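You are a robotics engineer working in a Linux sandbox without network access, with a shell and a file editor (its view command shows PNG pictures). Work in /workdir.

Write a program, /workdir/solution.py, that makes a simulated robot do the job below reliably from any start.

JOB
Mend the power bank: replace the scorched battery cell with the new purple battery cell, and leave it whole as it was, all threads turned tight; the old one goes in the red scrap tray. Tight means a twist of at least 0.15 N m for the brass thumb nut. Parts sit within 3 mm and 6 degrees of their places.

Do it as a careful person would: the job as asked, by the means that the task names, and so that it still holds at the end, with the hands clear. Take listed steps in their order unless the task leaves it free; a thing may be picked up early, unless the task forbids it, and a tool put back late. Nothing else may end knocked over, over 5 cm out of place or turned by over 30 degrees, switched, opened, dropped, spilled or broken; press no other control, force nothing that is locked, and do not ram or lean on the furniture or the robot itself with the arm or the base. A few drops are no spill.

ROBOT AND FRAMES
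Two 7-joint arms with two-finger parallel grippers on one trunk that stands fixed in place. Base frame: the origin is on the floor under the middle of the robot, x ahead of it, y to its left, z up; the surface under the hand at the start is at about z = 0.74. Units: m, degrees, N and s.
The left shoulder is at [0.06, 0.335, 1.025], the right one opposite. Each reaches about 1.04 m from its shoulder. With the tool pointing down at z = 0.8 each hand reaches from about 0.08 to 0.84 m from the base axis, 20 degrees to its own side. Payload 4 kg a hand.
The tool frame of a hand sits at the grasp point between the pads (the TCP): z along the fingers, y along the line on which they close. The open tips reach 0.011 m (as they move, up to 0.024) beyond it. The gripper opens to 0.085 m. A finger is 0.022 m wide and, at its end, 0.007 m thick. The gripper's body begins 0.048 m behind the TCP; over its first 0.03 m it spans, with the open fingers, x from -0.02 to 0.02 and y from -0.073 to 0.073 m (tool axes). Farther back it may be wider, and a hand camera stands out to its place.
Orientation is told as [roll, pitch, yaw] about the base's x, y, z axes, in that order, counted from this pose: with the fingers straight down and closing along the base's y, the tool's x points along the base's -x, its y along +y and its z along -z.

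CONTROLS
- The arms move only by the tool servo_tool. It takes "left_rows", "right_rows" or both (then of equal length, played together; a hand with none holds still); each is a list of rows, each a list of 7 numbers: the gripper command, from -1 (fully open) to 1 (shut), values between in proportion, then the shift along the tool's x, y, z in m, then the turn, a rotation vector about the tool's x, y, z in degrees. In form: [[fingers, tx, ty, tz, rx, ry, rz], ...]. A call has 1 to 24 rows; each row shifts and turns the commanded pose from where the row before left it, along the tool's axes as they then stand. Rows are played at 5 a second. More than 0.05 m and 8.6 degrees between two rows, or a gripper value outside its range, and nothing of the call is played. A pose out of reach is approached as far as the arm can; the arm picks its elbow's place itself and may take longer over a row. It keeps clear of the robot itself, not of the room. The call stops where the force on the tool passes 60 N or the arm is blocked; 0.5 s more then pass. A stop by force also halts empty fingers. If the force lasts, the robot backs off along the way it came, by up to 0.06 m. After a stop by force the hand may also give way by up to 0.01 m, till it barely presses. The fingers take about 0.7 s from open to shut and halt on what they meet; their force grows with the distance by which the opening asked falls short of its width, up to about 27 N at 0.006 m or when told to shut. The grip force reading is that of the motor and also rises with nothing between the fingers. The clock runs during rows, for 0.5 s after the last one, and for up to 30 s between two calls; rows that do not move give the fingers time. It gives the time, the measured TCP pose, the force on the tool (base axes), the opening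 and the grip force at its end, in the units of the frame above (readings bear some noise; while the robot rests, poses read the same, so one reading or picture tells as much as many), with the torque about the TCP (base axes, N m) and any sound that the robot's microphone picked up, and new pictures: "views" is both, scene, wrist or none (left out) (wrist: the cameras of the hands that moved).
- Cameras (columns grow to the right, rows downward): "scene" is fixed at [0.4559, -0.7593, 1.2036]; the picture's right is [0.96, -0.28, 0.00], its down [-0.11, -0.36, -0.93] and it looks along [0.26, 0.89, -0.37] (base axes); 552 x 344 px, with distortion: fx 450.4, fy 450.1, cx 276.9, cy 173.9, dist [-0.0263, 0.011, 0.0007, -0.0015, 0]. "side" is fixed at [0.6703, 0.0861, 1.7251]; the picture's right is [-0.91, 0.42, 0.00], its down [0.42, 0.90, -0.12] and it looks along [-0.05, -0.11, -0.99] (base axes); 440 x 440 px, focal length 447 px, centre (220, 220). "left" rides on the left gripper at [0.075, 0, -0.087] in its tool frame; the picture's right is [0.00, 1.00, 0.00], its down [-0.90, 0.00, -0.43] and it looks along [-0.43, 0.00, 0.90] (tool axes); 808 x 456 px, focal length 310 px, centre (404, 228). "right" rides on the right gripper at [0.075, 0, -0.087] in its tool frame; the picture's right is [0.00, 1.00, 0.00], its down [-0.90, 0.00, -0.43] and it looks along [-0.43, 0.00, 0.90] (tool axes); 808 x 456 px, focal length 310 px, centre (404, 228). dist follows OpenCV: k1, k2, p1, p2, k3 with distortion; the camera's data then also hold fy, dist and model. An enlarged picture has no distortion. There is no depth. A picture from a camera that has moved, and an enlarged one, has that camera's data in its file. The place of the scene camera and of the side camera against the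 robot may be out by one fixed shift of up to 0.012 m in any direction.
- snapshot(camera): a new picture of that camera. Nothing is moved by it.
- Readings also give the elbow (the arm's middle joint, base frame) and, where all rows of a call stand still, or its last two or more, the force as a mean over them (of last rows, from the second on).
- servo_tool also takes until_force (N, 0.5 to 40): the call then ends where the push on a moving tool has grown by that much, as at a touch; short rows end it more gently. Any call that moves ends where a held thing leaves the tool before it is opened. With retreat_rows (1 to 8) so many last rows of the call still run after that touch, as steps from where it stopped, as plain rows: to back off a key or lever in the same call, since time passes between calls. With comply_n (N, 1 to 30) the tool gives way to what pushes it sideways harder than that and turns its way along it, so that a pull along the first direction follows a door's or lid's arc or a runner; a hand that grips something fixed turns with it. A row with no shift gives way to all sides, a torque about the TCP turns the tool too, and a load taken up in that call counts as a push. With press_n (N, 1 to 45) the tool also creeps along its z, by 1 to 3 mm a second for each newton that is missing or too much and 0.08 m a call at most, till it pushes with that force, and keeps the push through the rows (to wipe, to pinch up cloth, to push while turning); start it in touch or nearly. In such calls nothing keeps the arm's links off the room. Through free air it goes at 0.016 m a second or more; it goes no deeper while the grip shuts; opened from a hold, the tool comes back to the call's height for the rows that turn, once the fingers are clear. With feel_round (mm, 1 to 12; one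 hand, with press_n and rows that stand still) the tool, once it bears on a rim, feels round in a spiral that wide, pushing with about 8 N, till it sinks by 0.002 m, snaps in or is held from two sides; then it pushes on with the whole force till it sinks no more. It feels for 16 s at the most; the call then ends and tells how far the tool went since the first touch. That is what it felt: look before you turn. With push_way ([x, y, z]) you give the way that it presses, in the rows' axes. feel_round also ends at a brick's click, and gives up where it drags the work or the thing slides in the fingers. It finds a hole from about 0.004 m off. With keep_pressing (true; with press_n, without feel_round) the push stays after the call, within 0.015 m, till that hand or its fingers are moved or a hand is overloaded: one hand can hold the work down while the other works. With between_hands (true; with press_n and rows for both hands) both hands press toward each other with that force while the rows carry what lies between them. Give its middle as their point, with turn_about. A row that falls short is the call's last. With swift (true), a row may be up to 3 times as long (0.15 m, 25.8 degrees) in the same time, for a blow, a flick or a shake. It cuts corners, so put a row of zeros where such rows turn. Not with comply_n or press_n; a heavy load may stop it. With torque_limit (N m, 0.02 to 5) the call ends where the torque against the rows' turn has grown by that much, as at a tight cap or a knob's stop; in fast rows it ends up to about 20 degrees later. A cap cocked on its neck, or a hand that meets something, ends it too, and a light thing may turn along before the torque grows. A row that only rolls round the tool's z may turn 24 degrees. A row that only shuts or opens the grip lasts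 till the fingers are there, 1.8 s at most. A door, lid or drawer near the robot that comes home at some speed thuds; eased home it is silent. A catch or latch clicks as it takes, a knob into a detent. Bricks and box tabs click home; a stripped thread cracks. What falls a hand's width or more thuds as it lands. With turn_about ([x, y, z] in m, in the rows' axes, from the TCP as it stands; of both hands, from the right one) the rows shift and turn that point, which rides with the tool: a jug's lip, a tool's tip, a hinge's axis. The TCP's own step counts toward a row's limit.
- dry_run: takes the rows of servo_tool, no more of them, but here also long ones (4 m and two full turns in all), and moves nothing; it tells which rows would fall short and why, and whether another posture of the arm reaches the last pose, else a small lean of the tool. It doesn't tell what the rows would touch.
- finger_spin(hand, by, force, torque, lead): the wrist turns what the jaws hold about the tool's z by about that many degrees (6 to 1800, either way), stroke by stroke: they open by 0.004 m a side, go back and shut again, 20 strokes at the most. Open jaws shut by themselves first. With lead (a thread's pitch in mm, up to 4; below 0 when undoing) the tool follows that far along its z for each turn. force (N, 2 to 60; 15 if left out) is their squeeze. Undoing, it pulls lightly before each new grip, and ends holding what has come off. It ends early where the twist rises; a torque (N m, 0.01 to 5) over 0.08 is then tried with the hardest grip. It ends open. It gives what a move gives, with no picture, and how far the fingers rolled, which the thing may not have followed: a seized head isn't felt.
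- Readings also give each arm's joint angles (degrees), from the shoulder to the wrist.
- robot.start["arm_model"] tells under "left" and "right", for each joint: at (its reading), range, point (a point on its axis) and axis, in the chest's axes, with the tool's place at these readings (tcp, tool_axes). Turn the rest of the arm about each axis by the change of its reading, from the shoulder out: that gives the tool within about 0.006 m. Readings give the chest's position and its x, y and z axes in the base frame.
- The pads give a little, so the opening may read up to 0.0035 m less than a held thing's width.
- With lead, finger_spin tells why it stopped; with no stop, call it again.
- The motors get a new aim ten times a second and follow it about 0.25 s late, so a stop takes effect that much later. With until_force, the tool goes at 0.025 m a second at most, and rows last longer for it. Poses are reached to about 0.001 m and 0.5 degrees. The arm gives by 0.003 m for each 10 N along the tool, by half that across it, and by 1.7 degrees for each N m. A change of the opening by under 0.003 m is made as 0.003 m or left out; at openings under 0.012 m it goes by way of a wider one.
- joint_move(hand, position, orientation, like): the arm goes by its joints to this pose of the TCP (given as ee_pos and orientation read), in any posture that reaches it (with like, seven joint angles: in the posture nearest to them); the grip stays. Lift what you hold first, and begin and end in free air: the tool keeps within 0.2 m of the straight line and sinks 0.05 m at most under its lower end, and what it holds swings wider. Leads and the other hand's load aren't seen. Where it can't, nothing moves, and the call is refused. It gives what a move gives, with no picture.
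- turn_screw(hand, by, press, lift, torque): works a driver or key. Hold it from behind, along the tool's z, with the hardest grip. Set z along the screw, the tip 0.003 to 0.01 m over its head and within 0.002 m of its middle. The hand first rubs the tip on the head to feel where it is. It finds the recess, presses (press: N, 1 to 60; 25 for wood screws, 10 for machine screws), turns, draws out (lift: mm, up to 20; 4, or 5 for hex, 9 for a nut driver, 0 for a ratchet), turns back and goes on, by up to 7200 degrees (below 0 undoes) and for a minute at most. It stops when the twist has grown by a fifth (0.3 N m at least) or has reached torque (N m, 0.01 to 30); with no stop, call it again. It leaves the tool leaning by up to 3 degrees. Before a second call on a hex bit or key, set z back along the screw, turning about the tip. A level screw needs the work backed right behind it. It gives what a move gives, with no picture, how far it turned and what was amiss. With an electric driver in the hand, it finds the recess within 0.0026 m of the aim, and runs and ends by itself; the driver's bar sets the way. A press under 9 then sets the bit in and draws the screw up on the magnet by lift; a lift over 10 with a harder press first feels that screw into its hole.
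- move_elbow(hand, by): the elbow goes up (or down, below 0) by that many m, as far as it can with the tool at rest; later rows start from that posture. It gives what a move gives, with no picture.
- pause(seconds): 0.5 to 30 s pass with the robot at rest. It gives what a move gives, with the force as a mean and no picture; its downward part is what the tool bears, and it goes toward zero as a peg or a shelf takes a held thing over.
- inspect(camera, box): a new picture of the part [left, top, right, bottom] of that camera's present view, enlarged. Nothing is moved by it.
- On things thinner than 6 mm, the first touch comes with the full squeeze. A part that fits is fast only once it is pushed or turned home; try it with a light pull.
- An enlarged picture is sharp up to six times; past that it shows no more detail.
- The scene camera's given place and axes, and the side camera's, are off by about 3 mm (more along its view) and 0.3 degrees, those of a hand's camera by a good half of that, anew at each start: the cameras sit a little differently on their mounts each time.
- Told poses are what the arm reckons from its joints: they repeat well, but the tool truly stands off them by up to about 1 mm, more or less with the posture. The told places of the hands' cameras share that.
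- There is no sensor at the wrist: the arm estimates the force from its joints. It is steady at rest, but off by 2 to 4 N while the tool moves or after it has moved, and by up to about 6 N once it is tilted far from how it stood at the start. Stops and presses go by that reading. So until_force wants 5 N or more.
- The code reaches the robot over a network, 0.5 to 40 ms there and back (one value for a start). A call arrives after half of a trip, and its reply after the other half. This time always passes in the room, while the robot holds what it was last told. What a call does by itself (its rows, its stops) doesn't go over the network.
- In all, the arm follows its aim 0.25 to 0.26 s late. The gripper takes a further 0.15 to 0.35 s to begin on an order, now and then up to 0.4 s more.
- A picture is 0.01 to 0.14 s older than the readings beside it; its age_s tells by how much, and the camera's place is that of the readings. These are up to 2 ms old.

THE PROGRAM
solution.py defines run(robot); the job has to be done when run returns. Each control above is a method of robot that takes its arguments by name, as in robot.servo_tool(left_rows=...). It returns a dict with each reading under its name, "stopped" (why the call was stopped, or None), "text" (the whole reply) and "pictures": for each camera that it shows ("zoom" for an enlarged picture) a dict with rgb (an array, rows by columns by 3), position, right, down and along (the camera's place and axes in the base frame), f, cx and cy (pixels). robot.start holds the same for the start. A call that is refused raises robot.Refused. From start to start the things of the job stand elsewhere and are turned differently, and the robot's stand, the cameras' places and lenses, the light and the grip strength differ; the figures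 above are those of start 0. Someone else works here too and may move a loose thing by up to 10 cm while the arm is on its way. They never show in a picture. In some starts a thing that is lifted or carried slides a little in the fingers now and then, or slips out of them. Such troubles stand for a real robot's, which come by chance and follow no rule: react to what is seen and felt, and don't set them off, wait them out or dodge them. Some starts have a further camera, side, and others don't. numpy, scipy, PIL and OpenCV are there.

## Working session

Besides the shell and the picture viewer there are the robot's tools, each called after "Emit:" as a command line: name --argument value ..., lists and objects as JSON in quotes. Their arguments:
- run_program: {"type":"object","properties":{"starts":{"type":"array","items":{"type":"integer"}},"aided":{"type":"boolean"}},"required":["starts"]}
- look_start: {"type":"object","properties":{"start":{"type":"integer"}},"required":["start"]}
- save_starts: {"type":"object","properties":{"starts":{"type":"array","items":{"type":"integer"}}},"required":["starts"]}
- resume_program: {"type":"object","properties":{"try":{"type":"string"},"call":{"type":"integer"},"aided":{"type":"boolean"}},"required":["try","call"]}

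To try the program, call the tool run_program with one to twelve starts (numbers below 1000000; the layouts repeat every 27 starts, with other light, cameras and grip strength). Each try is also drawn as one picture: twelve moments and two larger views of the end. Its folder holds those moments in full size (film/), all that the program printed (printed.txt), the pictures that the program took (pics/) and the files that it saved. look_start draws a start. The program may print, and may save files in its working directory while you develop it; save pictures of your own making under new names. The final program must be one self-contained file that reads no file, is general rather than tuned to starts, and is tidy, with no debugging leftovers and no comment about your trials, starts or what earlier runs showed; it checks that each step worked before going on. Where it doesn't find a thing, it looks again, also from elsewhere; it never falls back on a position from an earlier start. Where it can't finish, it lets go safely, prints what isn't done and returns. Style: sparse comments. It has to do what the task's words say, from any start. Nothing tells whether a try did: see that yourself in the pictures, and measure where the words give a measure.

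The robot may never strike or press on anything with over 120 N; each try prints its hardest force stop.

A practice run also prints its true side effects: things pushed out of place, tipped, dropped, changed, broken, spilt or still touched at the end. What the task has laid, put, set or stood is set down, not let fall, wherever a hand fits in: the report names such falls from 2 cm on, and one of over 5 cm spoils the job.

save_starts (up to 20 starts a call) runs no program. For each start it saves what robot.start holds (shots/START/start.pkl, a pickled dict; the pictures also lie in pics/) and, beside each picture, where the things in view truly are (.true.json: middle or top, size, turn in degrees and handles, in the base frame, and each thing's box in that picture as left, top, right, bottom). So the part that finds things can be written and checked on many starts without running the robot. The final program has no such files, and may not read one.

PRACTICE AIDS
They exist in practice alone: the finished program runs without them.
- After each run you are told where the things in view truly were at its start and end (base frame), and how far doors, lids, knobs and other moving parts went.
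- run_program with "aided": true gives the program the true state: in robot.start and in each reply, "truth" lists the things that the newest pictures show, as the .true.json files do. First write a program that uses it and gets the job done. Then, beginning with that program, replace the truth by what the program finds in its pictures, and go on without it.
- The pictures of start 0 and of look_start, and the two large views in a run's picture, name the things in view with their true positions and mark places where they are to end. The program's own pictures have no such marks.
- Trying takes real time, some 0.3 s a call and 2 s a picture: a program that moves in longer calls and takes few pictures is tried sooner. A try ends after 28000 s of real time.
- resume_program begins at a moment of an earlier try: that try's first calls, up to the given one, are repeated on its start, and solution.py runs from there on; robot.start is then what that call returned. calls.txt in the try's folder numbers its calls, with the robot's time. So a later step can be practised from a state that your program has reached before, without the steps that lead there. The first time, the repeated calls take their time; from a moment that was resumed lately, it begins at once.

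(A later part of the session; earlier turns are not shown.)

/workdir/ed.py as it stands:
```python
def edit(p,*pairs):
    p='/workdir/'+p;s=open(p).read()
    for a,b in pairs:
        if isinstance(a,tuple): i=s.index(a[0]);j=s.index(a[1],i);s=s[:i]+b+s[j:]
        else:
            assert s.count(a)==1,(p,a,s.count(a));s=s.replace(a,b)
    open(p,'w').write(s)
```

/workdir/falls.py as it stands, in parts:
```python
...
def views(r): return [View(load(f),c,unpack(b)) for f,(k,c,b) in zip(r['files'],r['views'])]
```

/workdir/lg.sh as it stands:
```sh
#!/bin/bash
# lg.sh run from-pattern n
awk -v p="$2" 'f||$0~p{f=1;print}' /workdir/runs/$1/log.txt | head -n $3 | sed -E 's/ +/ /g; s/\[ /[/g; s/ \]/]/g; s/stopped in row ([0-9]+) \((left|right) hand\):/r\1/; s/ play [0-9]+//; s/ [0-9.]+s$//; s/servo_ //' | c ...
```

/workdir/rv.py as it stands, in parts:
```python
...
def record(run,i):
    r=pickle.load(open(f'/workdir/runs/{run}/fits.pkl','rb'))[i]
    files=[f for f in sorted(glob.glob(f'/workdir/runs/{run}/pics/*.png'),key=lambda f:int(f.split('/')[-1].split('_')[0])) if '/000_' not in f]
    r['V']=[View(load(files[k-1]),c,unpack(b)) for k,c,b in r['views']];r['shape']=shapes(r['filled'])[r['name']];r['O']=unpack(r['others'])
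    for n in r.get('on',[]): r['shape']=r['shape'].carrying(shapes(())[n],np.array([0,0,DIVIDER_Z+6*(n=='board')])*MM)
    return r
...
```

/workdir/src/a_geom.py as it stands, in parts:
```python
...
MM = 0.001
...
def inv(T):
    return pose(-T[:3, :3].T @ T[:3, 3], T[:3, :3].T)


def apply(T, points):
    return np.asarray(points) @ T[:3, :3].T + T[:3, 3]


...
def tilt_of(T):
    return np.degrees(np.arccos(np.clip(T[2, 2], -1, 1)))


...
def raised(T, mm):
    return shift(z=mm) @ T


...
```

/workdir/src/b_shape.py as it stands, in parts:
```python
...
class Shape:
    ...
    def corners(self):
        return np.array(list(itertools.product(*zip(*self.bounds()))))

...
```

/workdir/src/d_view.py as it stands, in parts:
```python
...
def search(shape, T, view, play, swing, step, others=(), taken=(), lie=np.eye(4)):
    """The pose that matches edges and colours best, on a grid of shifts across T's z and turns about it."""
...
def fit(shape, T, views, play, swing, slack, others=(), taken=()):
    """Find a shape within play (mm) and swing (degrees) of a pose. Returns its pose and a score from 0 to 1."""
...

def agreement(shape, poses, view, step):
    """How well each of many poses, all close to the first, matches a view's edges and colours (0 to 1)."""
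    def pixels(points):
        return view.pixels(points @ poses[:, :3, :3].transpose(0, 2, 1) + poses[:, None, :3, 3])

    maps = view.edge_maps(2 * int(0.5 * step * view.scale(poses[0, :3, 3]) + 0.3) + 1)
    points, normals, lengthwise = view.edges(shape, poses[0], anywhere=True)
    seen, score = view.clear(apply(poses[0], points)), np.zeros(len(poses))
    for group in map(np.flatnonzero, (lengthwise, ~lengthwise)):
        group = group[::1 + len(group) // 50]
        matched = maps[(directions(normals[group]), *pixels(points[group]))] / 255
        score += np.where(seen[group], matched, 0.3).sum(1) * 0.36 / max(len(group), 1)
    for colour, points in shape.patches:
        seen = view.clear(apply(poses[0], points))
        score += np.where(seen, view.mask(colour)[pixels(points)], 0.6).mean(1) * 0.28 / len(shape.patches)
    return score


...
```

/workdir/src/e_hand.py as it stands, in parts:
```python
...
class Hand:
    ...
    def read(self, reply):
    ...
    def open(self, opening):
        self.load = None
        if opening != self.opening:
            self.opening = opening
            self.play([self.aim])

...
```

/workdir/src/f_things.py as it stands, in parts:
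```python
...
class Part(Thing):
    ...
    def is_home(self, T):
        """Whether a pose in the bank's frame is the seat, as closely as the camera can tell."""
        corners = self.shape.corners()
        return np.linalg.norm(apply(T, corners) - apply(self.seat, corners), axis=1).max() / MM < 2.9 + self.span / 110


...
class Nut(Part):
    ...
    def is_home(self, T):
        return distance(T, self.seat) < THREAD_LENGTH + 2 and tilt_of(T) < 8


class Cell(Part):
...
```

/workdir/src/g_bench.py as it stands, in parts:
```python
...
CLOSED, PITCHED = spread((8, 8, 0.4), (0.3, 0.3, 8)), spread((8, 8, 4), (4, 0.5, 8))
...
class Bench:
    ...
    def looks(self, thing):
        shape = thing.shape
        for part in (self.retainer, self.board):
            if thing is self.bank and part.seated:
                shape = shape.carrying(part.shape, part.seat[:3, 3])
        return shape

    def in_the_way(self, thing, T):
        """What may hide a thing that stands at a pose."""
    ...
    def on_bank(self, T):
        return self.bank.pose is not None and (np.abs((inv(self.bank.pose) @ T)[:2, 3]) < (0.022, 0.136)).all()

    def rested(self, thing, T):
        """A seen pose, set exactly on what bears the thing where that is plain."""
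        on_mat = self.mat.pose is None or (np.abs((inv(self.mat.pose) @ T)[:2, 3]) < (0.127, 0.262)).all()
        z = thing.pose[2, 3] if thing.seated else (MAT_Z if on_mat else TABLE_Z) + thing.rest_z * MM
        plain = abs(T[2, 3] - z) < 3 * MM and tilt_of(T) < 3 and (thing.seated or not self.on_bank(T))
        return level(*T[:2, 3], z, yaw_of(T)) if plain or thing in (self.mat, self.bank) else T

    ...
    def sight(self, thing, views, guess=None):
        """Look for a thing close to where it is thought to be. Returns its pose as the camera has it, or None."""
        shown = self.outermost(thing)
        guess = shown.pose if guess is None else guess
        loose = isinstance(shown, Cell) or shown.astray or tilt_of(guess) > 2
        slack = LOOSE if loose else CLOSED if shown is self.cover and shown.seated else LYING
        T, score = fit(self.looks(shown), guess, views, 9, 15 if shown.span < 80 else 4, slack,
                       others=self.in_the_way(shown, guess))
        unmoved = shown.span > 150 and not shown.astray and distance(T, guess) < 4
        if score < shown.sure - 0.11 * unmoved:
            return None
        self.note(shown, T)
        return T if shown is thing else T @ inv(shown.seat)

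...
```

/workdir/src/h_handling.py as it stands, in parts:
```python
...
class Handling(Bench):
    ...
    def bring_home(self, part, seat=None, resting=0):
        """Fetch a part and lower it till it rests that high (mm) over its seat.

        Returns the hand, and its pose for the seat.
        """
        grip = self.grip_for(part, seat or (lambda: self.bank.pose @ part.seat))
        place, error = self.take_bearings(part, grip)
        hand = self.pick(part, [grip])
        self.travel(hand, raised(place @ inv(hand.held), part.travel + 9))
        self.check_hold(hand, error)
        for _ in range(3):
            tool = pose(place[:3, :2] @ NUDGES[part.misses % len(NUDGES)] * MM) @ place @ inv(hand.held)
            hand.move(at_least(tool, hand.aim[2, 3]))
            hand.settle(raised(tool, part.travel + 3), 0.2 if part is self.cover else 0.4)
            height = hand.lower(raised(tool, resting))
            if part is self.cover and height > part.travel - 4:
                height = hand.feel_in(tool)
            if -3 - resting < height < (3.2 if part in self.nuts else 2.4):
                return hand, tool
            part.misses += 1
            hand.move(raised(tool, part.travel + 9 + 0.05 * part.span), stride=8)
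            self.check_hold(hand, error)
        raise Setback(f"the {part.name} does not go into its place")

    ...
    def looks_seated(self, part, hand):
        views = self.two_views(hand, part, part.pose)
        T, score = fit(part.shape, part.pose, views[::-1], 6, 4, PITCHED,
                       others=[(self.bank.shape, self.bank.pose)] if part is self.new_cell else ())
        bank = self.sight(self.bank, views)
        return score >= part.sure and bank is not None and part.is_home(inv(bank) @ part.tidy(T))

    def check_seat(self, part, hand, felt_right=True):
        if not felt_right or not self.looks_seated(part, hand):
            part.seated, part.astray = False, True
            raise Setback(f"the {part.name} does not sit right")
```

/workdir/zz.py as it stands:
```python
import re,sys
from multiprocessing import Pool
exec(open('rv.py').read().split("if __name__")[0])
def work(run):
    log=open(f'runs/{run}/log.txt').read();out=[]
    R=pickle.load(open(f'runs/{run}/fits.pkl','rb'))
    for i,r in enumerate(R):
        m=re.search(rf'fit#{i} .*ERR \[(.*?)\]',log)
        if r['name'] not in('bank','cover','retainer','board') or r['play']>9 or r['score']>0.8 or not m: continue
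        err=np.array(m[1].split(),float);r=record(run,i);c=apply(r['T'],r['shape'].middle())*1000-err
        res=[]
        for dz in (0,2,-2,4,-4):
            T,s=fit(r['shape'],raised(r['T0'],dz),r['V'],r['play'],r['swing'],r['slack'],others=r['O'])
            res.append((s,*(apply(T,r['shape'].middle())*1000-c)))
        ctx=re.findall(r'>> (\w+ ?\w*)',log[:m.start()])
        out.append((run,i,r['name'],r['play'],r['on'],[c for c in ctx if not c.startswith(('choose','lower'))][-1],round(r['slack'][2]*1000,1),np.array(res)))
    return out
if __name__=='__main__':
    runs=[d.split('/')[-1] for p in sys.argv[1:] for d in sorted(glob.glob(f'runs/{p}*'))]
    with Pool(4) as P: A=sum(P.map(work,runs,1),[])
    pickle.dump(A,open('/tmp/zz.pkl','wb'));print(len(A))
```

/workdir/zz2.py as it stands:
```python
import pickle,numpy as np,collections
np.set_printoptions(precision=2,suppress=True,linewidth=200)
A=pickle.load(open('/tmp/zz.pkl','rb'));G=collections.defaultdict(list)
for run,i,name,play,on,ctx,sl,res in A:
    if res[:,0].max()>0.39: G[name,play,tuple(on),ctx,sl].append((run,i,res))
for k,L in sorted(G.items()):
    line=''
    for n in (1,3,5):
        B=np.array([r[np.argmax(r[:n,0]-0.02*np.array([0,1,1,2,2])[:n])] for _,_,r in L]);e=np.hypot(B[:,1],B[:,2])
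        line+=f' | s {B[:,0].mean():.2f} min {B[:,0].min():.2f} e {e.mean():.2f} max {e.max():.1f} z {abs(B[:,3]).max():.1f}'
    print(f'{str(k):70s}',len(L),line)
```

```bash
cd /workdir && python - <<'EOF'
from ed import edit
edit('zz.py', ("        err=np.array(m[1].split(),float);r=record(run,i);c=", "        try: r=record(run,i)\n        except IndexError: break\n        err=np.array(m[1].split(),float);c="), ("Pool(4)","Pool(2)"))
EOF
time OMP_NUM_THREADS=1 python zz.py 046 042_start159 025 && python zz2.py
```

```text
118
('bank', 9, (), 'close_on scorched', np.float64(2.5))                  2  | s 0.79 min 0.79 e 0.47 max 0.7 z 0.2 | s 0.79 min 0.79 e 0.47 max 0.7 z 0.2 | s 0.79 min 0.79 e 0.47 max 0.7 z 0.2
('bank', 9, (), 'looks_seated new', np.float64(2.5))                   3  | s 0.77 min 0.77 e 0.52 max 0.9 z 0.9 | s 0.77 min 0.77 e 0.52 max 0.9 z 0.9 | s 0.77 min 0.77 e 0.52 max 0.9 z 0.9
('bank', 9, (), 'press_bank right', np.float64(2.5))                   1  | s 0.79 min 0.79 e 0.41 max 0.4 z 0.8 | s 0.79 min 0.79 e 0.41 max 0.4 z 0.8 | s 0.79 min 0.79 e 0.41 max 0.4 z 0.8
('bank', 9, (), 'review', np.float64(2.5))                             1  | s 0.80 min 0.80 e 0.71 max 0.7 z 0.2 | s 0.80 min 0.80 e 0.71 max 0.7 z 0.2 | s 0.80 min 0.80 e 0.71 max 0.7 z 0.2
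('bank', 9, (), 'take_bearings new', np.float64(2.5))                  14  | s 0.77 min 0.73 e 1.06 max 1.8 z 1.4 | s 0.77 min 0.73 e 1.06 max 1.8 z 1.4 | s 0.77 min 0.73 e 1.06 max 1.8 z 1.4
('bank', 9, (), 'take_bearings retainer', np.float64(2.5))             6  | s 0.76 min 0.70 e 0.57 max 1.3 z 0.3 | s 0.76 min 0.70 e 0.57 max 1.3 z 0.3 | s 0.76 min 0.70 e 0.57 max 1.3 z 0.3
('bank', 9, ('retainer',), 'close_on retainer', np.float64(2.5))       4  | s 0.73 min 0.64 e 0.77 max 2.0 z 0.6 | s 0.74 min 0.64 e 0.28 max 0.6 z 1.0 | s 0.76 min 0.64 e 0.34 max 0.6 z 1.1
('bank', 9, ('retainer',), 'looks_seated retainer', np.float64(2.5))   7  | s 0.64 min 0.48 e 1.01 max 1.9 z 0.7 | s 0.67 min 0.56 e 1.09 max 2.9 z 0.8 | s 0.71 min 0.58 e 1.18 max 2.6 z 0.8
('bank', 9, ('retainer',), 'take_bearings board', np.float64(2.5))     16  | s 0.55 min 0.41 e 1.05 max 2.2 z 0.6 | s 0.67 min 0.57 e 0.70 max 1.4 z 2.1 | s 0.67 min 0.57 e 0.75 max 1.4 z 2.7
('bank', 9, ('retainer', 'board'), 'close_on board', np.float64(2.5))  13  | s 0.68 min 0.59 e 0.79 max 1.5 z 1.0 | s 0.71 min 0.66 e 0.72 max 1.2 z 1.7 | s 0.71 min 0.66 e 0.72 max 1.2 z 1.7
('bank', 9, ('retainer', 'board'), 'looks_seated board', np.float64(2.5)) 12  | s 0.71 min 0.55 e 0.55 max 0.9 z 1.2 | s 0.74 min 0.70 e 0.66 max 0.9 z 1.9 | s 0.74 min 0.70 e 0.66 max 0.9 z 1.9
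('bank', 9, ('retainer', 'board'), 'take_bearings cover', np.float64(2.5)) 2  | s 0.77 min 0.75 e 0.69 max 0.8 z 0.7 | s 0.83 min 0.83 e 0.79 max 0.9 z 1.5 | s 0.83 min 0.83 e 0.79 max 0.9 z 1.5
('board', 6, (), 'looks_seated board', np.float64(4.0))                2  | s 0.77 min 0.76 e 0.29 max 0.4 z 0.6 | s 0.80 min 0.76 e 0.78 max 1.1 z 1.8 | s 0.80 min 0.76 e 0.78 max 1.1 z 1.8
('board', 7, (), 'check_hold left', np.float64(4.0))                   2  | s 0.80 min 0.80 e 1.10 max 1.3 z 2.4 | s 0.84 min 0.84 e 0.88 max 1.0 z 2.4 | s 0.84 min 0.84 e 0.88 max 1.0 z 2.4
('board', 9, (), 'close_on board', np.float64(2.5))                    5  | s 0.72 min 0.66 e 1.09 max 1.4 z 1.5 | s 0.84 min 0.66 e 1.05 max 1.4 z 2.8 | s 0.87 min 0.81 e 1.03 max 1.4 z 2.8
('board', 9, (), 'set_down left', np.float64(2.5))                     2  | s 0.79 min 0.78 e 0.99 max 1.5 z 2.6 | s 0.79 min 0.78 e 0.99 max 1.5 z 2.6 | s 0.79 min 0.78 e 0.99 max 1.5 z 2.6
('cover', 6, (), 'looks_seated cover', np.float64(4.0))                1  | s 0.77 min 0.77 e 1.04 max 1.0 z 0.7 | s 0.80 min 0.80 e 1.04 max 1.0 z 0.6 | s 0.80 min 0.80 e 1.04 max 1.0 z 0.6
('cover', 7, (), 'check_hold left', np.float64(4.0))                   2  | s 0.78 min 0.77 e 0.56 max 0.8 z 2.6 | s 0.78 min 0.77 e 0.56 max 0.8 z 2.6 | s 0.78 min 0.77 e 0.56 max 0.8 z 2.6
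('cover', 7, (), 'check_hold right', np.float64(4.0))                  1  | s 0.72 min 0.72 e 0.63 max 0.6 z 0.0 | s 0.77 min 0.77 e 0.67 max 0.7 z 0.0 | s 0.80 min 0.80 e 0.41 max 0.4 z 0.6
('cover', 9, (), 'close_on cover', np.float64(0.4))                    4  | s 0.62 min 0.50 e 0.71 max 1.3 z 1.4 | s 0.90 min 0.84 e 1.13 max 1.4 z 2.2 | s 0.90 min 0.84 e 1.13 max 1.4 z 2.2
('cover', 9, (), 'close_on cover', np.float64(2.5))                    1  | s 0.65 min 0.65 e 0.76 max 0.8 z 0.5 | s 1.00 min 1.00 e 0.67 max 0.7 z 0.8 | s 1.00 min 1.00 e 0.67 max 0.7 z 0.8
('cover', 9, (), 'looks_seated cover', np.float64(0.4))                2  | s 0.61 min 0.43 e 0.78 max 0.9 z 0.7 | s 0.81 min 0.81 e 0.61 max 0.8 z 2.8 | s 0.81 min 0.81 e 0.61 max 0.8 z 2.8
('cover', 9, (), 'set_down left', np.float64(2.5))                     1  | s 0.50 min 0.50 e 0.41 max 0.4 z 0.3 | s 0.93 min 0.93 e 0.37 max 0.4 z 1.2 | s 1.00 min 1.00 e 0.60 max 0.6 z 0.1
('cover', 9, (), 'take_bearings nut', np.float64(0.4))                 2  | s 0.70 min 0.68 e 1.37 max 1.8 z 1.0 | s 0.86 min 0.75 e 1.11 max 1.1 z 2.5 | s 0.86 min 0.75 e 1.11 max 1.1 z 2.5
('retainer', 6, (), 'looks_seated retainer', np.float64(4.0))          2  | s 0.69 min 0.58 e 1.25 max 1.4 z 1.5 | s 0.72 min 0.65 e 1.68 max 2.3 z 1.5 | s 0.75 min 0.71 e 2.36 max 3.6 z 1.5
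('retainer', 7, (), 'check_hold left', np.float64(4.0))                6  | s 0.57 min 0.47 e 0.54 max 1.3 z 2.2 | s 0.62 min 0.55 e 0.86 max 1.6 z 4.8 | s 0.65 min 0.55 e 0.85 max 1.6 z 4.9
('retainer', 9, (), 'close_on retainer', np.float64(2.5))              1  | s 0.69 min 0.69 e 1.00 max 1.0 z 1.2 | s 0.69 min 0.69 e 1.00 max 1.0 z 1.2 | s 0.69 min 0.69 e 1.00 max 1.0 z 1.2
('retainer', 9, (), 'set_down left', np.float64(2.5))                  1  | s 0.72 min 0.72 e 1.20 max 1.2 z 1.0 | s 0.72 min 0.72 e 1.20 max 1.2 z 1.0 | s 0.72 min 0.72 e 1.20 max 1.2 z 1.0
real	1m32.498s
user	2m54.259s
sys	0m1.027s
```

```bash
cd /workdir && cat > ls.py <<'EOF'
import re,glob,collections,sys
G=collections.defaultdict(list)
for f in sum((glob.glob(f'runs/{p}*/log.txt') for p in sys.argv[1:]),[]):
    ctx=None;held=None
    for l in open(f):
        m=re.search(r'>> (\w+) ?(.*)',l)
        if m:
            if m[1] in('close_on','shut_round'): held=m[2].strip()
            if m[1] in('check_hold','set_down','press_cell','press_bank','nut_height','lay'): ctx=m[1];k=0
        m=re.search(r'-> lower (\S+)',l)
        if m and ctx:
            G[ctx,held if ctx in('check_hold','set_down') else '',k].append(float(m[1]));k+=1
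for k,v in sorted(G.items()):
    v=sorted(v);print(k,len(v),' '.join(f'{x:.1f}' for x in (v if len(v)<26 else v[:4]+[v[len(v)//2]]+v[-21:])))
EOF
python ls.py 028 037 038 039 040 042 046; ./lg.sh 046_start178 "scrap_cell" 175 190 | grep -vE "choose_grip|>> (lower)|judge" | sed -n '12,30p;100,200p'
```

```text
('check_hold', 'board', 0) 66 -0.5 -0.5 -0.4 -0.4 0.2 0.6 0.7 0.8 0.8 0.8 0.9 1.0 1.3 1.4 1.8 2.2 2.5 2.6 6.8 6.8 6.8 6.9 7.0 7.2 7.3 7.3
('check_hold', 'cover', 0) 69 -0.6 -0.1 -0.1 -0.0 0.6 16.1 16.4 16.9 18.2 19.1 20.9 21.2 21.4 23.0 23.6 23.9 26.2 28.2 30.5 31.2 31.2 31.5 31.9 31.9 32.1 32.2
('check_hold', 'new cell', 0) 71 -6.8 -6.6 -6.4 -6.4 -5.7 -5.4 -5.3 -5.2 -5.2 -5.1 -5.0 -4.9 -4.9 -4.8 -0.3 4.9 5.9 6.1 6.2 6.2 6.7 6.7 6.7 7.0 7.1 7.3
('check_hold', 'new cell', 1) 60 -1.2 -0.9 -0.8 -0.7 0.1 0.2 0.3 0.3 0.3 0.3 0.3 0.3 0.4 0.4 0.4 0.4 0.4 0.4 0.4 0.5 0.5 0.6 0.6 0.6 0.9 6.3
('check_hold', 'nut', 0) 106 -1.4 -0.6 -0.6 -0.6 0.3 0.7 0.7 0.7 0.7 0.8 0.8 0.8 0.8 0.8 0.9 0.9 0.9 1.0 1.0 1.0 1.0 1.1 1.2 1.2 1.4 1.5
('check_hold', 'retainer', 0) 58 -1.2 -0.9 -0.8 -0.8 -0.0 0.1 0.1 0.1 0.1 0.2 0.2 0.3 0.3 0.4 0.4 0.5 0.7 0.7 0.9 0.9 1.0 1.0 1.1 1.7 14.5 15.2
('lay', '', 0) 116 -7.5 -6.7 -6.6 -5.8 0.5 2.2 2.3 2.4 2.5 2.6 2.8 2.9 3.2 3.4 3.8 4.0 4.0 4.1 4.2 4.5 5.2 6.2 8.4 11.4 11.7 27.3
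('nut_height', '', 0) 88 -1.0 -1.0 -0.9 -0.9 -0.3 0.1 0.2 0.2 0.2 0.3 0.3 0.3 0.3 0.4 0.5 0.5 0.6 0.6 0.7 1.3 4.1 4.1 4.4 4.5 4.6 4.8
('press_bank', '', 0) 65 -0.5 0.0 0.1 0.1 0.8 1.0 1.0 1.0 1.0 1.0 1.0 1.0 1.0 1.0 1.1 1.1 1.1 1.2 1.2 1.4 1.4 1.5 1.6 1.6 1.7 1.7
('press_cell', '', 0) 60 -1.7 -1.7 -1.4 -1.3 -0.3 0.0 0.1 0.2 0.2 0.2 0.2 0.2 0.3 0.3 0.4 0.4 0.4 0.4 0.4 0.4 0.4 0.7 0.8 0.8 1.4 7.1
('press_cell', '', 1) 1 7.5
('set_down', 'board', 0) 67 0.2 0.2 0.3 0.3 0.9 1.0 1.0 1.0 1.0 1.1 1.1 1.1 1.1 1.2 1.2 1.2 1.2 1.4 1.5 1.6 1.9 1.9 2.2 2.4 2.4 19.0
('set_down', 'cover', 0) 61 -1.5 -0.9 -0.9 -0.8 -0.1 0.1 0.1 0.1 0.1 0.2 0.2 0.2 0.2 0.2 0.2 0.2 0.2 0.3 0.4 0.4 0.5 0.6 0.6 0.7 3.9 5.1
('set_down', 'new cell', 0) 29 -1.9 -0.9 -0.8 -0.8 0.4 0.1 0.2 0.2 0.2 0.3 0.4 0.4 0.5 0.5 0.6 0.7 0.7 0.7 0.7 0.8 0.8 0.8 1.1 1.1 1.4 2.4
('set_down', 'nut', 0) 115 -4.2 -3.7 -3.7 -3.6 -3.0 -2.5 -2.5 -2.5 -2.5 -2.4 -2.2 -2.1 -2.0 -1.9 -1.8 -1.7 -1.7 -1.5 -0.3 -0.1 0.3 0.3 0.5 0.8 4.1 4.5
('set_down', 'retainer', 0) 69 -0.5 -0.2 -0.1 -0.1 0.4 0.7 0.8 0.9 0.9 0.9 0.9 1.1 1.4 1.4 1.9 3.0 3.2 12.1 12.2 12.3 12.3 13.0 14.2 15.7 17.2 18.3
('set_down', 'scorched cell', 0) 68 -4.1 -3.9 -3.7 -3.5 0.5 3.0 3.6 3.8 3.8 4.0 4.8 4.8 4.9 5.2 5.3 5.5 5.5 5.5 5.6 5.7 5.7 6.1 6.1 10.7 17.6 25.7
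[215 502.6] -> lower 0.13
[216 505.0] R 7 [603.8 -153.8 773.1] [-0.1, 42.3, -89.8] F [-4.4, -2.3, 15.0] gap 26.4 q7 126.3 ey -0.4 
[216 505.0] grip 6.8 left [0. 1.13 18.67 180. 6. 90.] 28
[216 505.0] >> close_on scorched cell
[216 505.0] grip 6.8 left [0. 1.13 18.67 180. 6. 90.] 28
[217 506.1] L 1 [439.1 400.8 979.9] [0.2, 0.2, -179.8] F [2.0, -0.6, 1.4] gap 27.9 q7 11.4 ey 0.35 
[218 509.6] L 14 [604. -84.1 827.3] [-0.2, -5.9, -89.8] F [0.8, -1.2, -0.1] gap 27.9 q7 -115.2 ey 0.09 
[220 509.6] fit#47 bank pic [30, 31] score 0.87 [605.02 -90.79 745.47 -0.03 -0.25 -0.24] moved [2.03 -0.2 0.47 -0.03 -0.25 -0.39] ERR [-0.1 0.2 -0.] yaw -0.2 tilt 0
[221 511.1] L 3 [605.9 -86.6 802.6] [-0.1, -6.1, -89.9] F [0.1, 0.7, 1.0] gap 27.9 q7 -114.7 ey 0.08 
[222 512.1] L 2 [605.6 -86.7 802.4] [-0.1, -6.1, -89.9] F [-0.4, 0.2, 1.1] gap 27.9 q7 -114.7 ey 0.09 
[223 513.0] L 2 [605.7 -86.7 802.3] [-0.1, -6.1, -89.9] F [-0.5, 0.1, 1.0] gap 27.9 q7 -114.7 ey 0.09 
[224 513.9] L 2 [604.8 -87.4 801.1] [-0.1, -6.1, -89.9] F [-0.5, 0.5, 1.0] gap 27.9 q7 -114.7 ey 0.08 
[225 516.3] L 9 {'until_force': 6} [605.1 -89.8 777.5] [-0.1, -6.1, -89.9] F [-0.3, -1.7, 2.0] gap 27.9 q7 -114.5 ey 0.08 
[226 517.4] L 1 [605.1 -89.8 777.2] [0.0, -6.1, -89.9] F [0.9, -2.1, 1.5] gap 17.9 q7 -114.5 ey 0.08 
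[227 520.1] L 11 [605.2 -89.5 799.7] [-0.1, -6.1, -89.8] F [0.2, -0.2, -1.1] gap 17.9 q7 -115.0 ey 0.08 
[227 520.1] text: heard: pop
[228 521.4] R 4 [602.1 -153.2 812.5] [-0.4, 41.9, -90.1] F [-0.3, -0.8, 0.0] gap 28.9 q7 122.4 ey -0.4 r4 the held thing left the tool; the commanded pose is now the measured one 
[228 521.4] !! pull_cell the right arm was stopped: r4 the held thing left the tool; the commanded pose is now the measured one
[228 521.4] !! scrap_cell the right arm was stopped: r4 the held thing left the tool; the commanded pose is now the measured one
[268 602.8] >> check_hold right
[270 602.8] fit#64 new cell pic [41, 40] score 0.76 [603.95 -92.32 785.51 -0.93 -0.28 0.75] moved [0.02 -0.25 -0.72 -0.93 -0. -0.03] ERR [-1. 0.7 0.5] yaw -0.3 tilt 1
[270 602.8] held [-0. -4.78 19.75 179.99 -24.81 90.03] nominal [-0. -4.83 18.97 180. -24. 90.]
[271 604.1] R 3 [604.6 -95.9 805.5] [0.1, 24.7, -89.1] F [0.6, -1.0, -1.3] gap 18.5 q7 94.1 ey -0.31 
[272 605.2] R 3 [604.6 -96. 799.9] [0.1, 24.6, -89.1] F [-0.4, -1.6, -1.4] gap 18.5 q7 94.4 ey -0.31 
[273 607.6] R 8 {'until_force': 6} [604.4 -95.9 784.7] [0.1, 24.6, -89.1] F [0.1, -1.5, -0.9] gap 17.9 q7 95.0 ey -0.31 r8 TOUCH 
[273 607.6] -> lower -0.3
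[274 609.0] R 7 {'until_force': 14} [604.3 -96.2 784.3] [0.1, 24.7, -89.1] F [0.4, -0.8, -0.1] gap 17.9 q7 95.0 ey -0.31 r5 TOUCH 
[274 609.0] -> lower 6.3
[275 610.2] R 1 [604.3 -96.2 784.2] [0.1, 24.7, -89.1] F [1.2, -0.2, -1.1] gap 27.9 q7 95.0 ey -0.31 
[276 611.5] R 4 [604.4 -97. 833.9] [0.1, 24.6, -89.1] F [1.8, -0.5, -2.2] gap 27.9 q7 92.1 ey -0.31 
[276 611.5] >> press_cell right
[277 612.6] R 3 [604.6 -93.9 812.8] [0.1, 24.7, -89.6] F [0.3, 0.2, -1.2] gap 27.9 q7 92.6 ey -0.31 
[278 614.0] R 1 [604.7 -94.2 812.9] [0.4, 25.1, -89.5] F [-0.3, 0.9, -1.5] gap 0.0 q7 93.1 ey -0.32 
[279 616.2] R 11 {'until_force': 25} [605.8 -93.8 800.2] [0.7, 25.2, -89.2] F [-0.6, -1.5, 1.1] gap 0.0 q7 93.8 ey -0.32 r8 TOUCH 
[279 616.2] -> lower 7.1
[280 618.3] R 10 {'until_force': 40} [607.2 -94.5 800.6] [0.1, 25.0, -89.6] F [-0.5, -0.8, 2.0] gap 0.0 q7 92.9 ey -0.32 r8 TOUCH 
[280 618.3] -> lower 7.5
[281 619.4] R 3 [605.6 -94.9 839.7] [-0.1, 24.5, -89.7] F [-0.5, -1.6, -1.1] gap 0.0 q7 90.1 ey -0.32 
[282 620.7] R 1 [605.7 -94.7 838.7] [-0.6, 24.7, -89.9] F [-0.8, 0.0, -1.4] gap 27.9 q7 90.2 ey -0.32 
[282 620.7] -> press_cell 0.0
[282 620.7] !! load_cell the new cell does not sit right
[282 620.7] >> recover
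[282 620.7] >> review
[283 624.1] R 14 [575.7 -108.2 977.4] [-4.6, 10.5, 179.2] F [0.7, -0.8, -0.9] gap 27.9 q7 -11.6 ey -0.2 
[284 625.6] R 1 [575.5 -107.7 977.2] [-4.6, 10.5, 179.3] F [0.8, -1.2, -1.6] gap 85.2 q7 -11.6 ey -0.2 
[285 625.6] fit#65 bank pic [42] score 0.80 [605.28 -92.05 745.27 0.04 -0.07 0.38] moved [0.65 -0.5 0.27 0.04 -0.07 -0.1] ERR [-0.7 -0.1 -0.2] yaw 0.4 tilt 0
[285 625.6] fit#66 tray pic [42] score 0.86 [624.37 121.76 742.7 0.02 0.06 -72.83] moved [-0.24 -0.5 -2.3 0.02 0.06 0.38] ERR [-3.6 0.7 -2.8] yaw 0.2 tilt 0
[285 625.6] fit#67 cradle pic [42] score 0.98 [675.22 -290.74 745.18 0.01 -0.01 0.11] moved [0.24 -0.18 0.18 0.01 -0.01 -0.14] ERR [-0.8 -0.7 0.7] yaw 0.1 tilt 0
[285 625.6] fit#68 cover pic [42] score 1.00 [527.91 -90.72 744.47 0.01 -0.01 0.11] moved [0.19 0.05 -0.53 0.01 -0.01 -0.03] ERR [-1.1 -0.7 -0.] yaw 0.1 tilt 0
[285 625.6] fit#69 retainer pic [42] score 1.00 [718.44 48.52 744.67 -0.2 -0.1 0.41] moved [0.23 -0.21 -0.33 -0.2 -0.1 -0.03] ERR [-1.6 0.5 -0.3] yaw 0.4 tilt 0
[285 625.6] fit#70 board pic [42] score 0.95 [668.38 -90.96 745.49 -0.01 -0.04 0.08] moved [0.22 0.05 0.49 -0.01 -0.04 -0.1] ERR [-1.6 0. 0.8] yaw 0.1 tilt 0
[285 625.6] fit#71 nut pic [42] score 1.00 [606.29 -283.93 743.25 0.03 -0.01 7.57] moved [0.1 0.02 -1.75 0.03 -0.01 -0.61] ERR [-0.7 -0.9 -1.3] yaw 60.6 tilt 0
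[285 625.6] fit#72 nut pic [42] score 0.89 [662.84 29.67 744.43 -0. 0. 0.26] moved [0.25 -0.04 -0.57 -0. 0. 1.36] ERR [-1.2 0.7 -0.1] yaw 3.3 tilt 0
[285 625.6] >> locate new cell
[286 632.6] R 5 [481. -103.2 886.9] [-5.2, 10.1, 179.3] F [0.0, -1.1, -1.4] gap 85.2 q7 -13.3 ey -0.2 
[288 635.1] R 9 [438.8 -399.2 982.2] [0.3, -0.4, 179.7] F [-0.1, -0.2, -2.4] gap 85.2 q7 19.5 ey -0.31 
[289 638.8] L 12 [611.4 33.2 889.4] [5.5, 10.5, -179.8] F [0.1, -0.5, 0.0] gap 27.9 q7 -26.4 ey 0.19 
[290 641.3] L 1 [611.3 32.3 889.] [5.5, 10.6, -179.8] F [0.6, -0.1, 0.3] gap 84.8 q7 -26.5 ey 0.19 
[292 644.4] L 12 [439.4 400.2 979.3] [-0.2, 0.1, 179.7] F [2.2, -0.8, 0.3] gap 84.8 q7 12.6 ey 0.35 
[293 646.9] R 9 [607.4 -205.6 885.6] [-2.3, 11.3, 179.6] F [-1.3, -1.5, -1.3] gap 85.2 q7 3.5 ey -0.22 
[294 646.9] >> load_cell
[294 646.9] >> pull_cell new cell
[294 646.9] >> press_bank right
[295 654.0] R 1 [608.1 -206. 886.3] [-2.4, 11.3, 179.5] F [-0.5, -1.6, -1.6] gap 28.9 q7 3.5 ey -0.22 
[296 656.3] R 9 [605.5 -172.2 849.5] [-12.0, 26.0, -123.0] F [0.7, 0.0, -0.1] gap 28.9 q7 77.5 ey -0.36 
[297 658.4] R 8 [603.7 -155.7 822.] [-0.9, 41.5, -90.3] F [-1.0, -1.0, 1.0] gap 28.9 q7 111.8 ey -0.44 
[298 658.4] fit#73 bank pic [46] score 0.83 [604.65 -91.58 744.64 0.05 0.06 0.51] moved [-0.63 0.47 -0.36 0.05 0.06 0.13] ERR [-1.3 0.4 -0.9] yaw 0.5 tilt 0
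[299 659.9] R 3 [603.5 -155.4 794.1] [-0.8, 41.5, -90.3] F [-0.5, 0.7, -1.4] gap 28.9 q7 113.6 ey -0.44 
[300 660.8] R 2 [604.4 -155.5 794.5] [-0.5, 41.9, -89.6] F [1.1, 0.2, -2.6] gap 28.9 q7 114.1 ey -0.44 
[301 661.8] R 2 [604.5 -155.2 794.9] [0.4, 42.1, -89.0] F [-0.7, -0.1, -2.9] gap 28.9 q7 114.9 ey -0.45 
[302 662.7] R 2 [604.6 -155.2 794.9] [0.4, 42.1, -89.0] F [-0.6, -0.1, -2.9] gap 28.9 q7 114.9 ey -0.45 
[303 665.0] R 9 {'until_force': 6} [605.4 -155. 773.] [0.3, 42.1, -89.0] F [-0.2, -1.7, 0.5] gap 28.9 q7 116.1 ey -0.45 r9 TOUCH 
[303 665.0] -> lower 0.03
[304 666.9] R 7 [605.7 -155.1 772.7] [0.2, 42.4, -89.1] F [-4.3, -3.9, 15.3] gap 29.3 q7 116.2 ey -0.45 
[304 666.9] grip 7.0 left [0. 2.27 18.62 180. 12. 90.] 28
[304 666.9] >> close_on new cell
```

```bash
cd /workdir && ./lg.sh 046_start181 "screw_on nut" 50 200 | grep -vE "choose_grip|>> (lower)|judge"; echo; ./lg.sh 046_start175 "take_off board" 24 200 | grep -vE "choose_grip|>> (lower)|judge"; for d in runs/046_*; do awk -v d=$(basename $d) '/>> comes_off/{f=1;s=d} f&&/pause/{match($0,/\[ *[0-9.-]+ +[0-9.-]+ +[0-9.-]+ *\]/);s=s" "substr($0,RSTART,RLENGTH)} /-> comes_off/{print s;f=0}' $d/log.txt; done
```

```text
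[353 674.4] >> screw_on nut
[353 674.4] >> bring_home nut
[353 674.4] grip 7.4 right [0. -0. 26.88 180. 0. -0.] 35.4
[353 674.4] grip 7.4 right [0. -0. 26.88 180. 0. -0.] 35.4
[353 674.4] >> take_bearings nut
[354 675.9] R 1 [655.5 -76.6 836.4] [-0.1, 1.2, -89.8] F [0.5, 3.0, 1.5] gap 35.3 q7 61.1 ey -0.23 
[355 679.0] R 12 [655.5 -211.4 829.7] [-0.3, -0.2, -168.2] F [0.4, 2.6, 0.1] gap 35.3 q7 2.3 ey -0.27 
[357 679.0] fit#72 cover pic [65, 66] score 0.95 [654.98 -89.54 748.7 0.08 0.14 -0.06] moved [-0.59 0.63 -0.3 0.08 0.14 -0.12] ERR [0. -0.6 0.2] yaw -0.1 tilt 0
[357 679.0] >> stud_offset nut
[357 679.0] -> stud_offset [-0.71 -0.37]
[357 679.0] place [654.12 -210.91 789. 0. 0. 11.78] error [-0.09 0.08 0.47 -0.11 -0.12 0.]
[357 679.0] grip 7.4 right [0. -0. 26.88 180. 0. -0.] 35.4
[357 679.0] >> close_on nut
[357 679.0] grip 7.4 right [0. -0. 26.88 180. 0. -0.] 35.4
[358 681.1] R 7 [636.7 -279.6 820.2] [-0.2, -0.2, -168.2] F [0.6, 2.2, 0.5] gap 35.3 q7 8.4 ey -0.3 
[359 681.1] fit#74 nut pic [67] score 0.94 [636.83 -280.11 745.64 -0.02 0. 11.77] moved [0.31 -0.31 0.64 -0.02 0. -0.12] ERR [0.8 -1.1 1.1] yaw 59.8 tilt 0
[360 682.4] R 3 [636.7 -279.5 795.7] [-0.2, -0.3, -168.1] F [0.6, 2.2, 0.6] gap 35.3 q7 8.4 ey -0.3 
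[361 683.2] R 2 [637.3 -279.7 796.6] [-0.2, -0.2, -168.2] F [0.3, 1.9, 0.2] gap 35.3 q7 8.5 ey -0.3 
[362 684.2] R 2 [637.3 -280.6 796.8] [-0.2, -0.2, -168.2] F [1.0, 2.3, 0.1] gap 35.3 q7 8.5 ey -0.3 
[363 685.1] R 2 [636.2 -280.3 796.8] [-0.2, -0.2, -168.1] F [0.9, 2.4, 0.0] gap 35.3 q7 8.5 ey -0.3 
[364 687.4] R 9 {'until_force': 6} [636.3 -280.2 771.7] [-0.2, -0.2, -168.1] F [0.8, 2.0, 1.4] gap 35.3 q7 8.5 ey -0.3 
[365 688.7] R 1 [636.3 -280.2 771.7] [-0.2, -0.2, -168.1] F [0.7, 2.0, 1.5] gap 0.0 q7 8.5 ey -0.3 
[365 688.7] !! close_on the fingers missed the nut
[365 688.7] !! bring_home the fingers missed the nut
[365 688.7] !! screw_on the fingers missed the nut
[365 688.7] >> recover
[366 689.8] R 1 [636.3 -280.2 771.7] [-0.2, -0.2, -168.1] F [0.8, 2.0, 1.4] gap 9.9 q7 8.5 ey -0.3 
[367 691.1] R 4 [636.9 -280.6 821.7] [-0.2, -0.2, -168.2] F [0.8, 2.6, 0.2] gap 9.9 q7 8.4 ey -0.3 
[367 691.1] >> review
[368 692.2] R 3 [636.7 -280.3 825.2] [-0.2, -0.2, -168.2] F [1.1, 3.0, -0.3] gap 9.9 q7 8.4 ey -0.3 
[369 694.5] R 8 [628.7 -107.2 982.6] [-4.9, 10.7, 179.4] F [0.4, 1.2, -0.3] gap 9.9 q7 -18.7 ey -0.24 
[370 696.2] R 1 [628.7 -107.3 982.3] [-4.9, 10.7, 179.4] F [0.5, 1.3, -0.3] gap 85.1 q7 -18.7 ey -0.24 
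[371 696.2] fit#75 cover pic [68] score 0.96 [655.19 -89.78 749.37 0.04 0.01 -0.08] moved [0.22 -0.25 0.37 0.04 0.01 -0.02] ERR [0.2 -0.8 0.9] yaw -0.1 tilt 0
[371 696.2] fit#76 tray pic [68] score 1.00 [764.35 24.25 741.01 0.25 -0.06 -32.05] moved [0.23 4.66 -0.5 0.21 -0. -0.62] ERR [3.3 0.2 -4.5] yaw -0.0 tilt 0
[371 696.2] fit#77 cradle pic [68] score 1.00 [725.8 -291.28 745.88 0.03 -0.04 0.04] moved [0.18 -1.14 0.88 0.03 -0.04 0.1] ERR [0.8 -1.3 1.4] yaw 0.0 tilt 0
[371 696.2] fit#78 nut pic [68] score 0.00 [637.53 -279.04 745. 0. 0. 11.9] moved [0.9 0.9 0. 0. 0. 0.] ERR [64.5 37. 0.5] yaw 52.9 tilt 0
[371 696.2] fit#79 nut pic [68] score 1.00 [656.7 104.35 742.87 -0.04 -0.01 -5.96] moved [1.42 1.66 -2.13 -0.04 -0.01 -0.55] ERR [0.7 1.4 -1.6] yaw -1.0 tilt 0
[371 696.2] fit#80 nut pic [68] score 0.00 [637.53 -279.04 745. 0. 0. 11.9] moved [0.9 0.9 0. 0. 0. 0.] ERR [64.5 37. 0.5] yaw 52.9 tilt 0
[371 696.2] >> find nut
[372 699.3] R 7 [596.9 -284.3 980.5] [-1.7, 11.5, 179.7] F [0.3, 2.6, 0.4] gap 85.1 q7 -1.6 ey -0.31 
[373 699.3] fit#81 nut pic [69] score 0.80 [572.77 -316.58 745.35 -0. 0.01 17.67] moved [-70.2 -22.48 0.35 -0. 0.01 5.78] ERR [-0.2 -0.6 0.9] yaw 58.7 tilt 0
[374 700.9] R 4 [533.5 -318. 981.2] [-1.1, 11.8, 179.8] F [1.2, 2.9, 0.5] gap 85.1 q7 1.9 ey -0.32 
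[375 700.9] fit#82 nut pic [70] score 1.00 [572.83 -316.5 744.51 -0. 0.02 17.84] moved [0.07 0.06 -0.85 -0. 0. 0.16] ERR [-0.2 -0.5 0.] yaw 58.8 tilt 0
[376 700.9] fit#83 nut pic [71] score 1.00 [573.32 -316.26 744.58 0.02 0.05 18.96] moved [0.54 0.08 0.08 0.02 0.03 1.12] ERR [0.3 -0.3 0.1] yaw 60.0 tilt 0
[376 700.9] >> screw_on nut
[376 700.9] >> bring_home nut

[168 436.3] >> take_off board
[168 436.3] grip 7.4 left [0. -0. 24.87 180. 0. -0.] 37
[168 436.3] >> close_on board
[168 436.3] grip 7.4 left [0. -0. 24.87 180. 0. -0.] 37
[169 437.7] L 1 [726.3 123.4 831.2] [0.0, -0.1, -89.4] F [-0.9, -0.1, -0.3] gap 37.2 q7 -103.4 ey 0.2 
[170 441.0] L 14 [653.8 109.9 848.5] [0.0, 0.2, -179.9] F [0.0, 1.0, -0.7] gap 37.2 q7 -21.7 ey 0.22 
[172 441.0] fit#42 bank pic [22, 23] score 0.68 [654.54 110.42 746.04 -0.01 -0.77 0.4] moved [0.2 0.68 1.04 -0.01 -0.77 0.2] ERR [0.2 -0.6 0.5] yaw 0.4 tilt 0
[173 442.8] L 3 [653.8 111.7 822.4] [0.0, 0.0, -179.8] F [-0.5, 1.0, -0.6] gap 37.2 q7 -21.7 ey 0.22 
[174 443.7] L 2 [654.5 111. 823.9] [0.0, 0.1, -179.8] F [-0.9, 0.9, -0.7] gap 37.2 q7 -21.7 ey 0.22 
[175 444.6] L 2 [654.8 109.5 823.6] [0.0, 0.1, -179.8] F [-1.2, 0.8, -0.4] gap 37.2 q7 -21.8 ey 0.22 
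[176 445.5] L 2 [654.9 109.5 823.7] [0.0, 0.1, -179.8] F [-1.2, 0.8, -0.4] gap 37.2 q7 -21.8 ey 0.22 
[177 447.9] L 9 {'until_force': 6} [654.9 110. 799.] [0.0, 0.1, -179.8] F [-0.8, 0.6, -0.4] gap 37.2 q7 -21.7 ey 0.22 
[178 449.8] L 1 [654.9 110. 799.5] [0.0, 0.2, -179.8] F [0.0, 2.1, 1.4] gap 25.8 q7 -21.8 ey 0.22 
[179 451.1] L 4 [654. 109.7 804.8] [0.0, 0.1, -179.9] F [-1.1, 0.5, -1.7] gap 25.8 q7 -21.8 ey 0.22 
[179 451.1] >> park left
[179 451.1] >> set_down left
[180 452.2] L 3 [654.1 109.8 824.7] [0.0, 0.1, -179.8] F [-1.9, -0.1, -0.7] gap 25.8 q7 -21.8 ey 0.22 
[181 454.1] L 13 [611.4 -4.2 824.] [-0.1, 0.0, -180.0] F [-0.2, 0.7, -0.9] gap 0.0 q7 -32.2 ey 0.16 r7 the held thing left the tool; the commanded pose is now the measured one 
[181 454.1] !! set_down the board slipped from the fingers
[181 454.1] !! park the board slipped from the fingers
[181 454.1] !! take_off the board slipped from the fingers
[181 454.1] >> recover
046_start162 [654.8  46.5 786.4] [654.8  46.5 786.4]
046_start162 [ 653.9 -125.8  786.3] [ 653.9 -125.8  786.3]
046_start163 [705.5 146.  786.9] [705.5 146.  786.9]
046_start163 [704.9 -24.9 786.5] [704.9 -24.9 786.5]
046_start171 [604.4 195.1 786.7] [604.4 195.1 786.7]
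046_start171 [605.6  22.1 786.8] [605.6  22.1 786.8]
046_start173 [655.5 145.7 786.5] [655.5 145.7 786.5]
046_start173 [655.8 -25.4 787. ] [655.8 -25.5 787. ]
046_start174 [654.6 195.8 787.1] [654.6 195.8 787.1]
046_start174 [655.   24.4 788.1] [655.   24.4 788.1]
046_start175 [654.9 195.6 786.4] [654.8 195.6 786.4]
046_start175 [654.4  22.6 787.7] [654.4  22.6 787.7]
046_start176 [555.6  45.9 786.8] [555.6  45.9 786.8]
046_start176 [ 555.  -125.4  787.1] [ 555.  -125.4  787.1]
046_start177 [603.6 195.6 786.7] [603.6 195.6 786.7]
046_start177 [605.   23.5 786.7] [605.   23.5 786.7]
046_start178 [605.2  -5.  786.7] [605.2  -5.  786.7]
046_start178 [ 603.5 -175.8  786.9] [ 603.5 -175.9  786.9]
046_start179 [605.   -3.5 786.2] [605.   -3.5 786.2]
046_start179 [ 605.1 -175.5  787.6] [ 605.1 -175.5  787.6]
046_start180 [554.6 146.6 787. ] [554.6 146.6 787. ]
046_start180 [554.  -24.9 786.6] [554.  -24.9 786.6]
046_start181 [654.6  -3.1 787.2] [654.6  -3.1 787.2]
046_start181 [ 654.6 -174.8  786.8] [ 654.6 -174.8  786.8]
```

```bash
cd /workdir && python - <<'EOF'
from ed import edit
edit('src/d_view.py', ('''def agreement(shape, poses, view, step):
''', '''def fit_at_any_height(shape, T, *arguments):
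    """The camera's height is a little off, which puts the two ends of a long shape out of step."""
    best = T, -1
    for mm in (0, 2, -2):
        result = fit(shape, raised(T, mm), *arguments)
        if result[1] > best[1] + 0.02:
            best = result
        if best[1] > 0.8:
            break
    return best


def agreement(shape, poses, view, step):
'''))
edit('src/g_bench.py', ('''        T, score = fit(self.looks(shown), guess, views, 9, 15 if shown.span < 80 else 4, slack,
                       others=self.in_the_way(shown, guess))
''', '''        method, swing = (fit, 15) if shown.span < 80 else (fit_at_any_height, 4)
        T, score = method(self.looks(shown), guess, views, 9, swing, slack, self.in_the_way(shown, guess))
'''),
('''        plain = abs(T[2, 3] - z) < 3 * MM and tilt_of(T) < 3 and (thing.seated or not self.on_bank(T))
''', '''        leeway = (4.5 if thing in (self.cover, self.retainer, self.board) else 3) * MM
        plain = abs(T[2, 3] - z) < leeway and tilt_of(T) < 3 and (thing.seated or not self.on_bank(T))
'''))
edit('src/h_handling.py', ("height < (3.2 if part in self.nuts else 2.4):", "height < 3.2:"),
('''        T, score = fit(part.shape, part.pose, views[::-1], 6, 4, PITCHED,
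                       others=[(self.bank.shape, self.bank.pose)] if part is self.new_cell else ())
        bank = self.sight(self.bank, views)
        return score >= part.sure and bank is not None and part.is_home(inv(bank) @ part.tidy(T))
''', '''        bank = self.sight(self.bank, views)
        if bank is None:
            return False
        T, score = fit(part.shape, bank @ part.seat, views[::-1], 6, 4, PITCHED,
                       others=[(self.bank.shape, bank)] if part is self.new_cell else ())
        return score >= part.sure and part.is_home(inv(bank) @ part.tidy(T))
'''))
EOF
cat > zs.py <<'EOF'
import re,sys
from multiprocessing import Pool
exec(open('rv.py').read().split("if __name__")[0])
def work(run):
    log=open(f'runs/{run}/log.txt').read();out=[]
    for m in re.finditer(r'>> looks_seated (retainer|board|new cell).*\n.*fit#(\d+) ',log):
        i=int(m[2])
        try: p,b=record(run,i),record(run,i+1)
        except IndexError: break
        seat=inv(b['T0'])@p['T0'];C=p['shape'].corners()
        tidy=(lambda T:Cell.tidy(None,T)) if m[1]=='new cell' else (lambda T:T)
        off=lambda B,T:np.linalg.norm(apply(inv(B)@tidy(T),C)-apply(seat,C),axis=1).max()/MM
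        B,sb=fit_at_any_height(b['shape'],b['T0'],b['V'],9,4,b['slack'],b['O'])
        T,sp=fit(p['shape'],B@seat,p['V'],6,4,p['slack'],others=[(s,B) for s,_ in p['O']])
        out.append((m[1],run,b['score'],p['score'],off(b['T'],p['T']),sb,sp,off(B,T)))
    return out
if __name__=='__main__':
    runs=[d.split('/')[-1] for p in sys.argv[1:] for d in sorted(glob.glob(f'runs/{p}*'))]
    with Pool(2) as P: A=sum(P.map(work,runs,1),[])
    for n in('new cell','retainer','board'):
        M=np.array([a[2:] for a in A if a[0]==n]);print(n,len(M),'min',M.min(0),'mean',M.mean(0),'max',M.max(0))
        for a in sorted((a for a in A if a[0]==n),key=lambda a:-max(a[4],a[7]))[:4]: print('    ',a[1],np.array(a[2:]))
EOF
time OMP_NUM_THREADS=1 python zs.py 046 040
```

```text
new cell 19 min [0.772 0.833 0.278 0.772 0.796 0.267] mean [0.813 0.916 1.051 0.813 0.941 1.052] max [0.851 0.972 2.039 0.851 0.983 2.086]
     046_start176 [0.843 0.972 2.039 0.843 0.942 2.086]
     046_start177 [0.818 0.833 1.76  0.818 0.796 1.618]
     040_start152 [0.805 0.871 1.648 0.805 0.875 1.736]
     040_start151 [0.805 0.895 1.646 0.805 0.924 1.687]
retainer 19 min [0.478 0.583 0.545 0.559 0.583 0.544] mean [0.765 0.826 1.424 0.776 0.826 1.459] max [0.899 0.875 2.364 0.899 0.875 2.74 ]
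     046_start180 [0.478 0.819 1.852 0.559 0.819 2.74 ]
     046_start178 [0.569 0.583 2.364 0.611 0.583 2.283]
     046_start173 [0.597 0.791 2.271 0.635 0.785 2.341]
     040_start155 [0.762 0.819 2.212 0.762 0.819 2.209]
board 19 min [0.548 0.76  0.706 0.697 0.766 0.641] mean [0.727 0.852 1.35  0.746 0.854 1.128] max [0.829 0.914 3.151 0.829 0.911 2.188]
     046_start171 [0.715 0.781 3.151 0.739 0.846 0.705]
     046_start163 [0.548 0.889 2.879 0.731 0.877 0.829]
     046_start173 [0.631 0.877 1.238 0.78  0.853 2.188]
     046_start176 [0.747 0.808 1.571 0.747 0.847 1.628]
real	0m29.345s
user	0m55.383s
sys	0m0.746s
```

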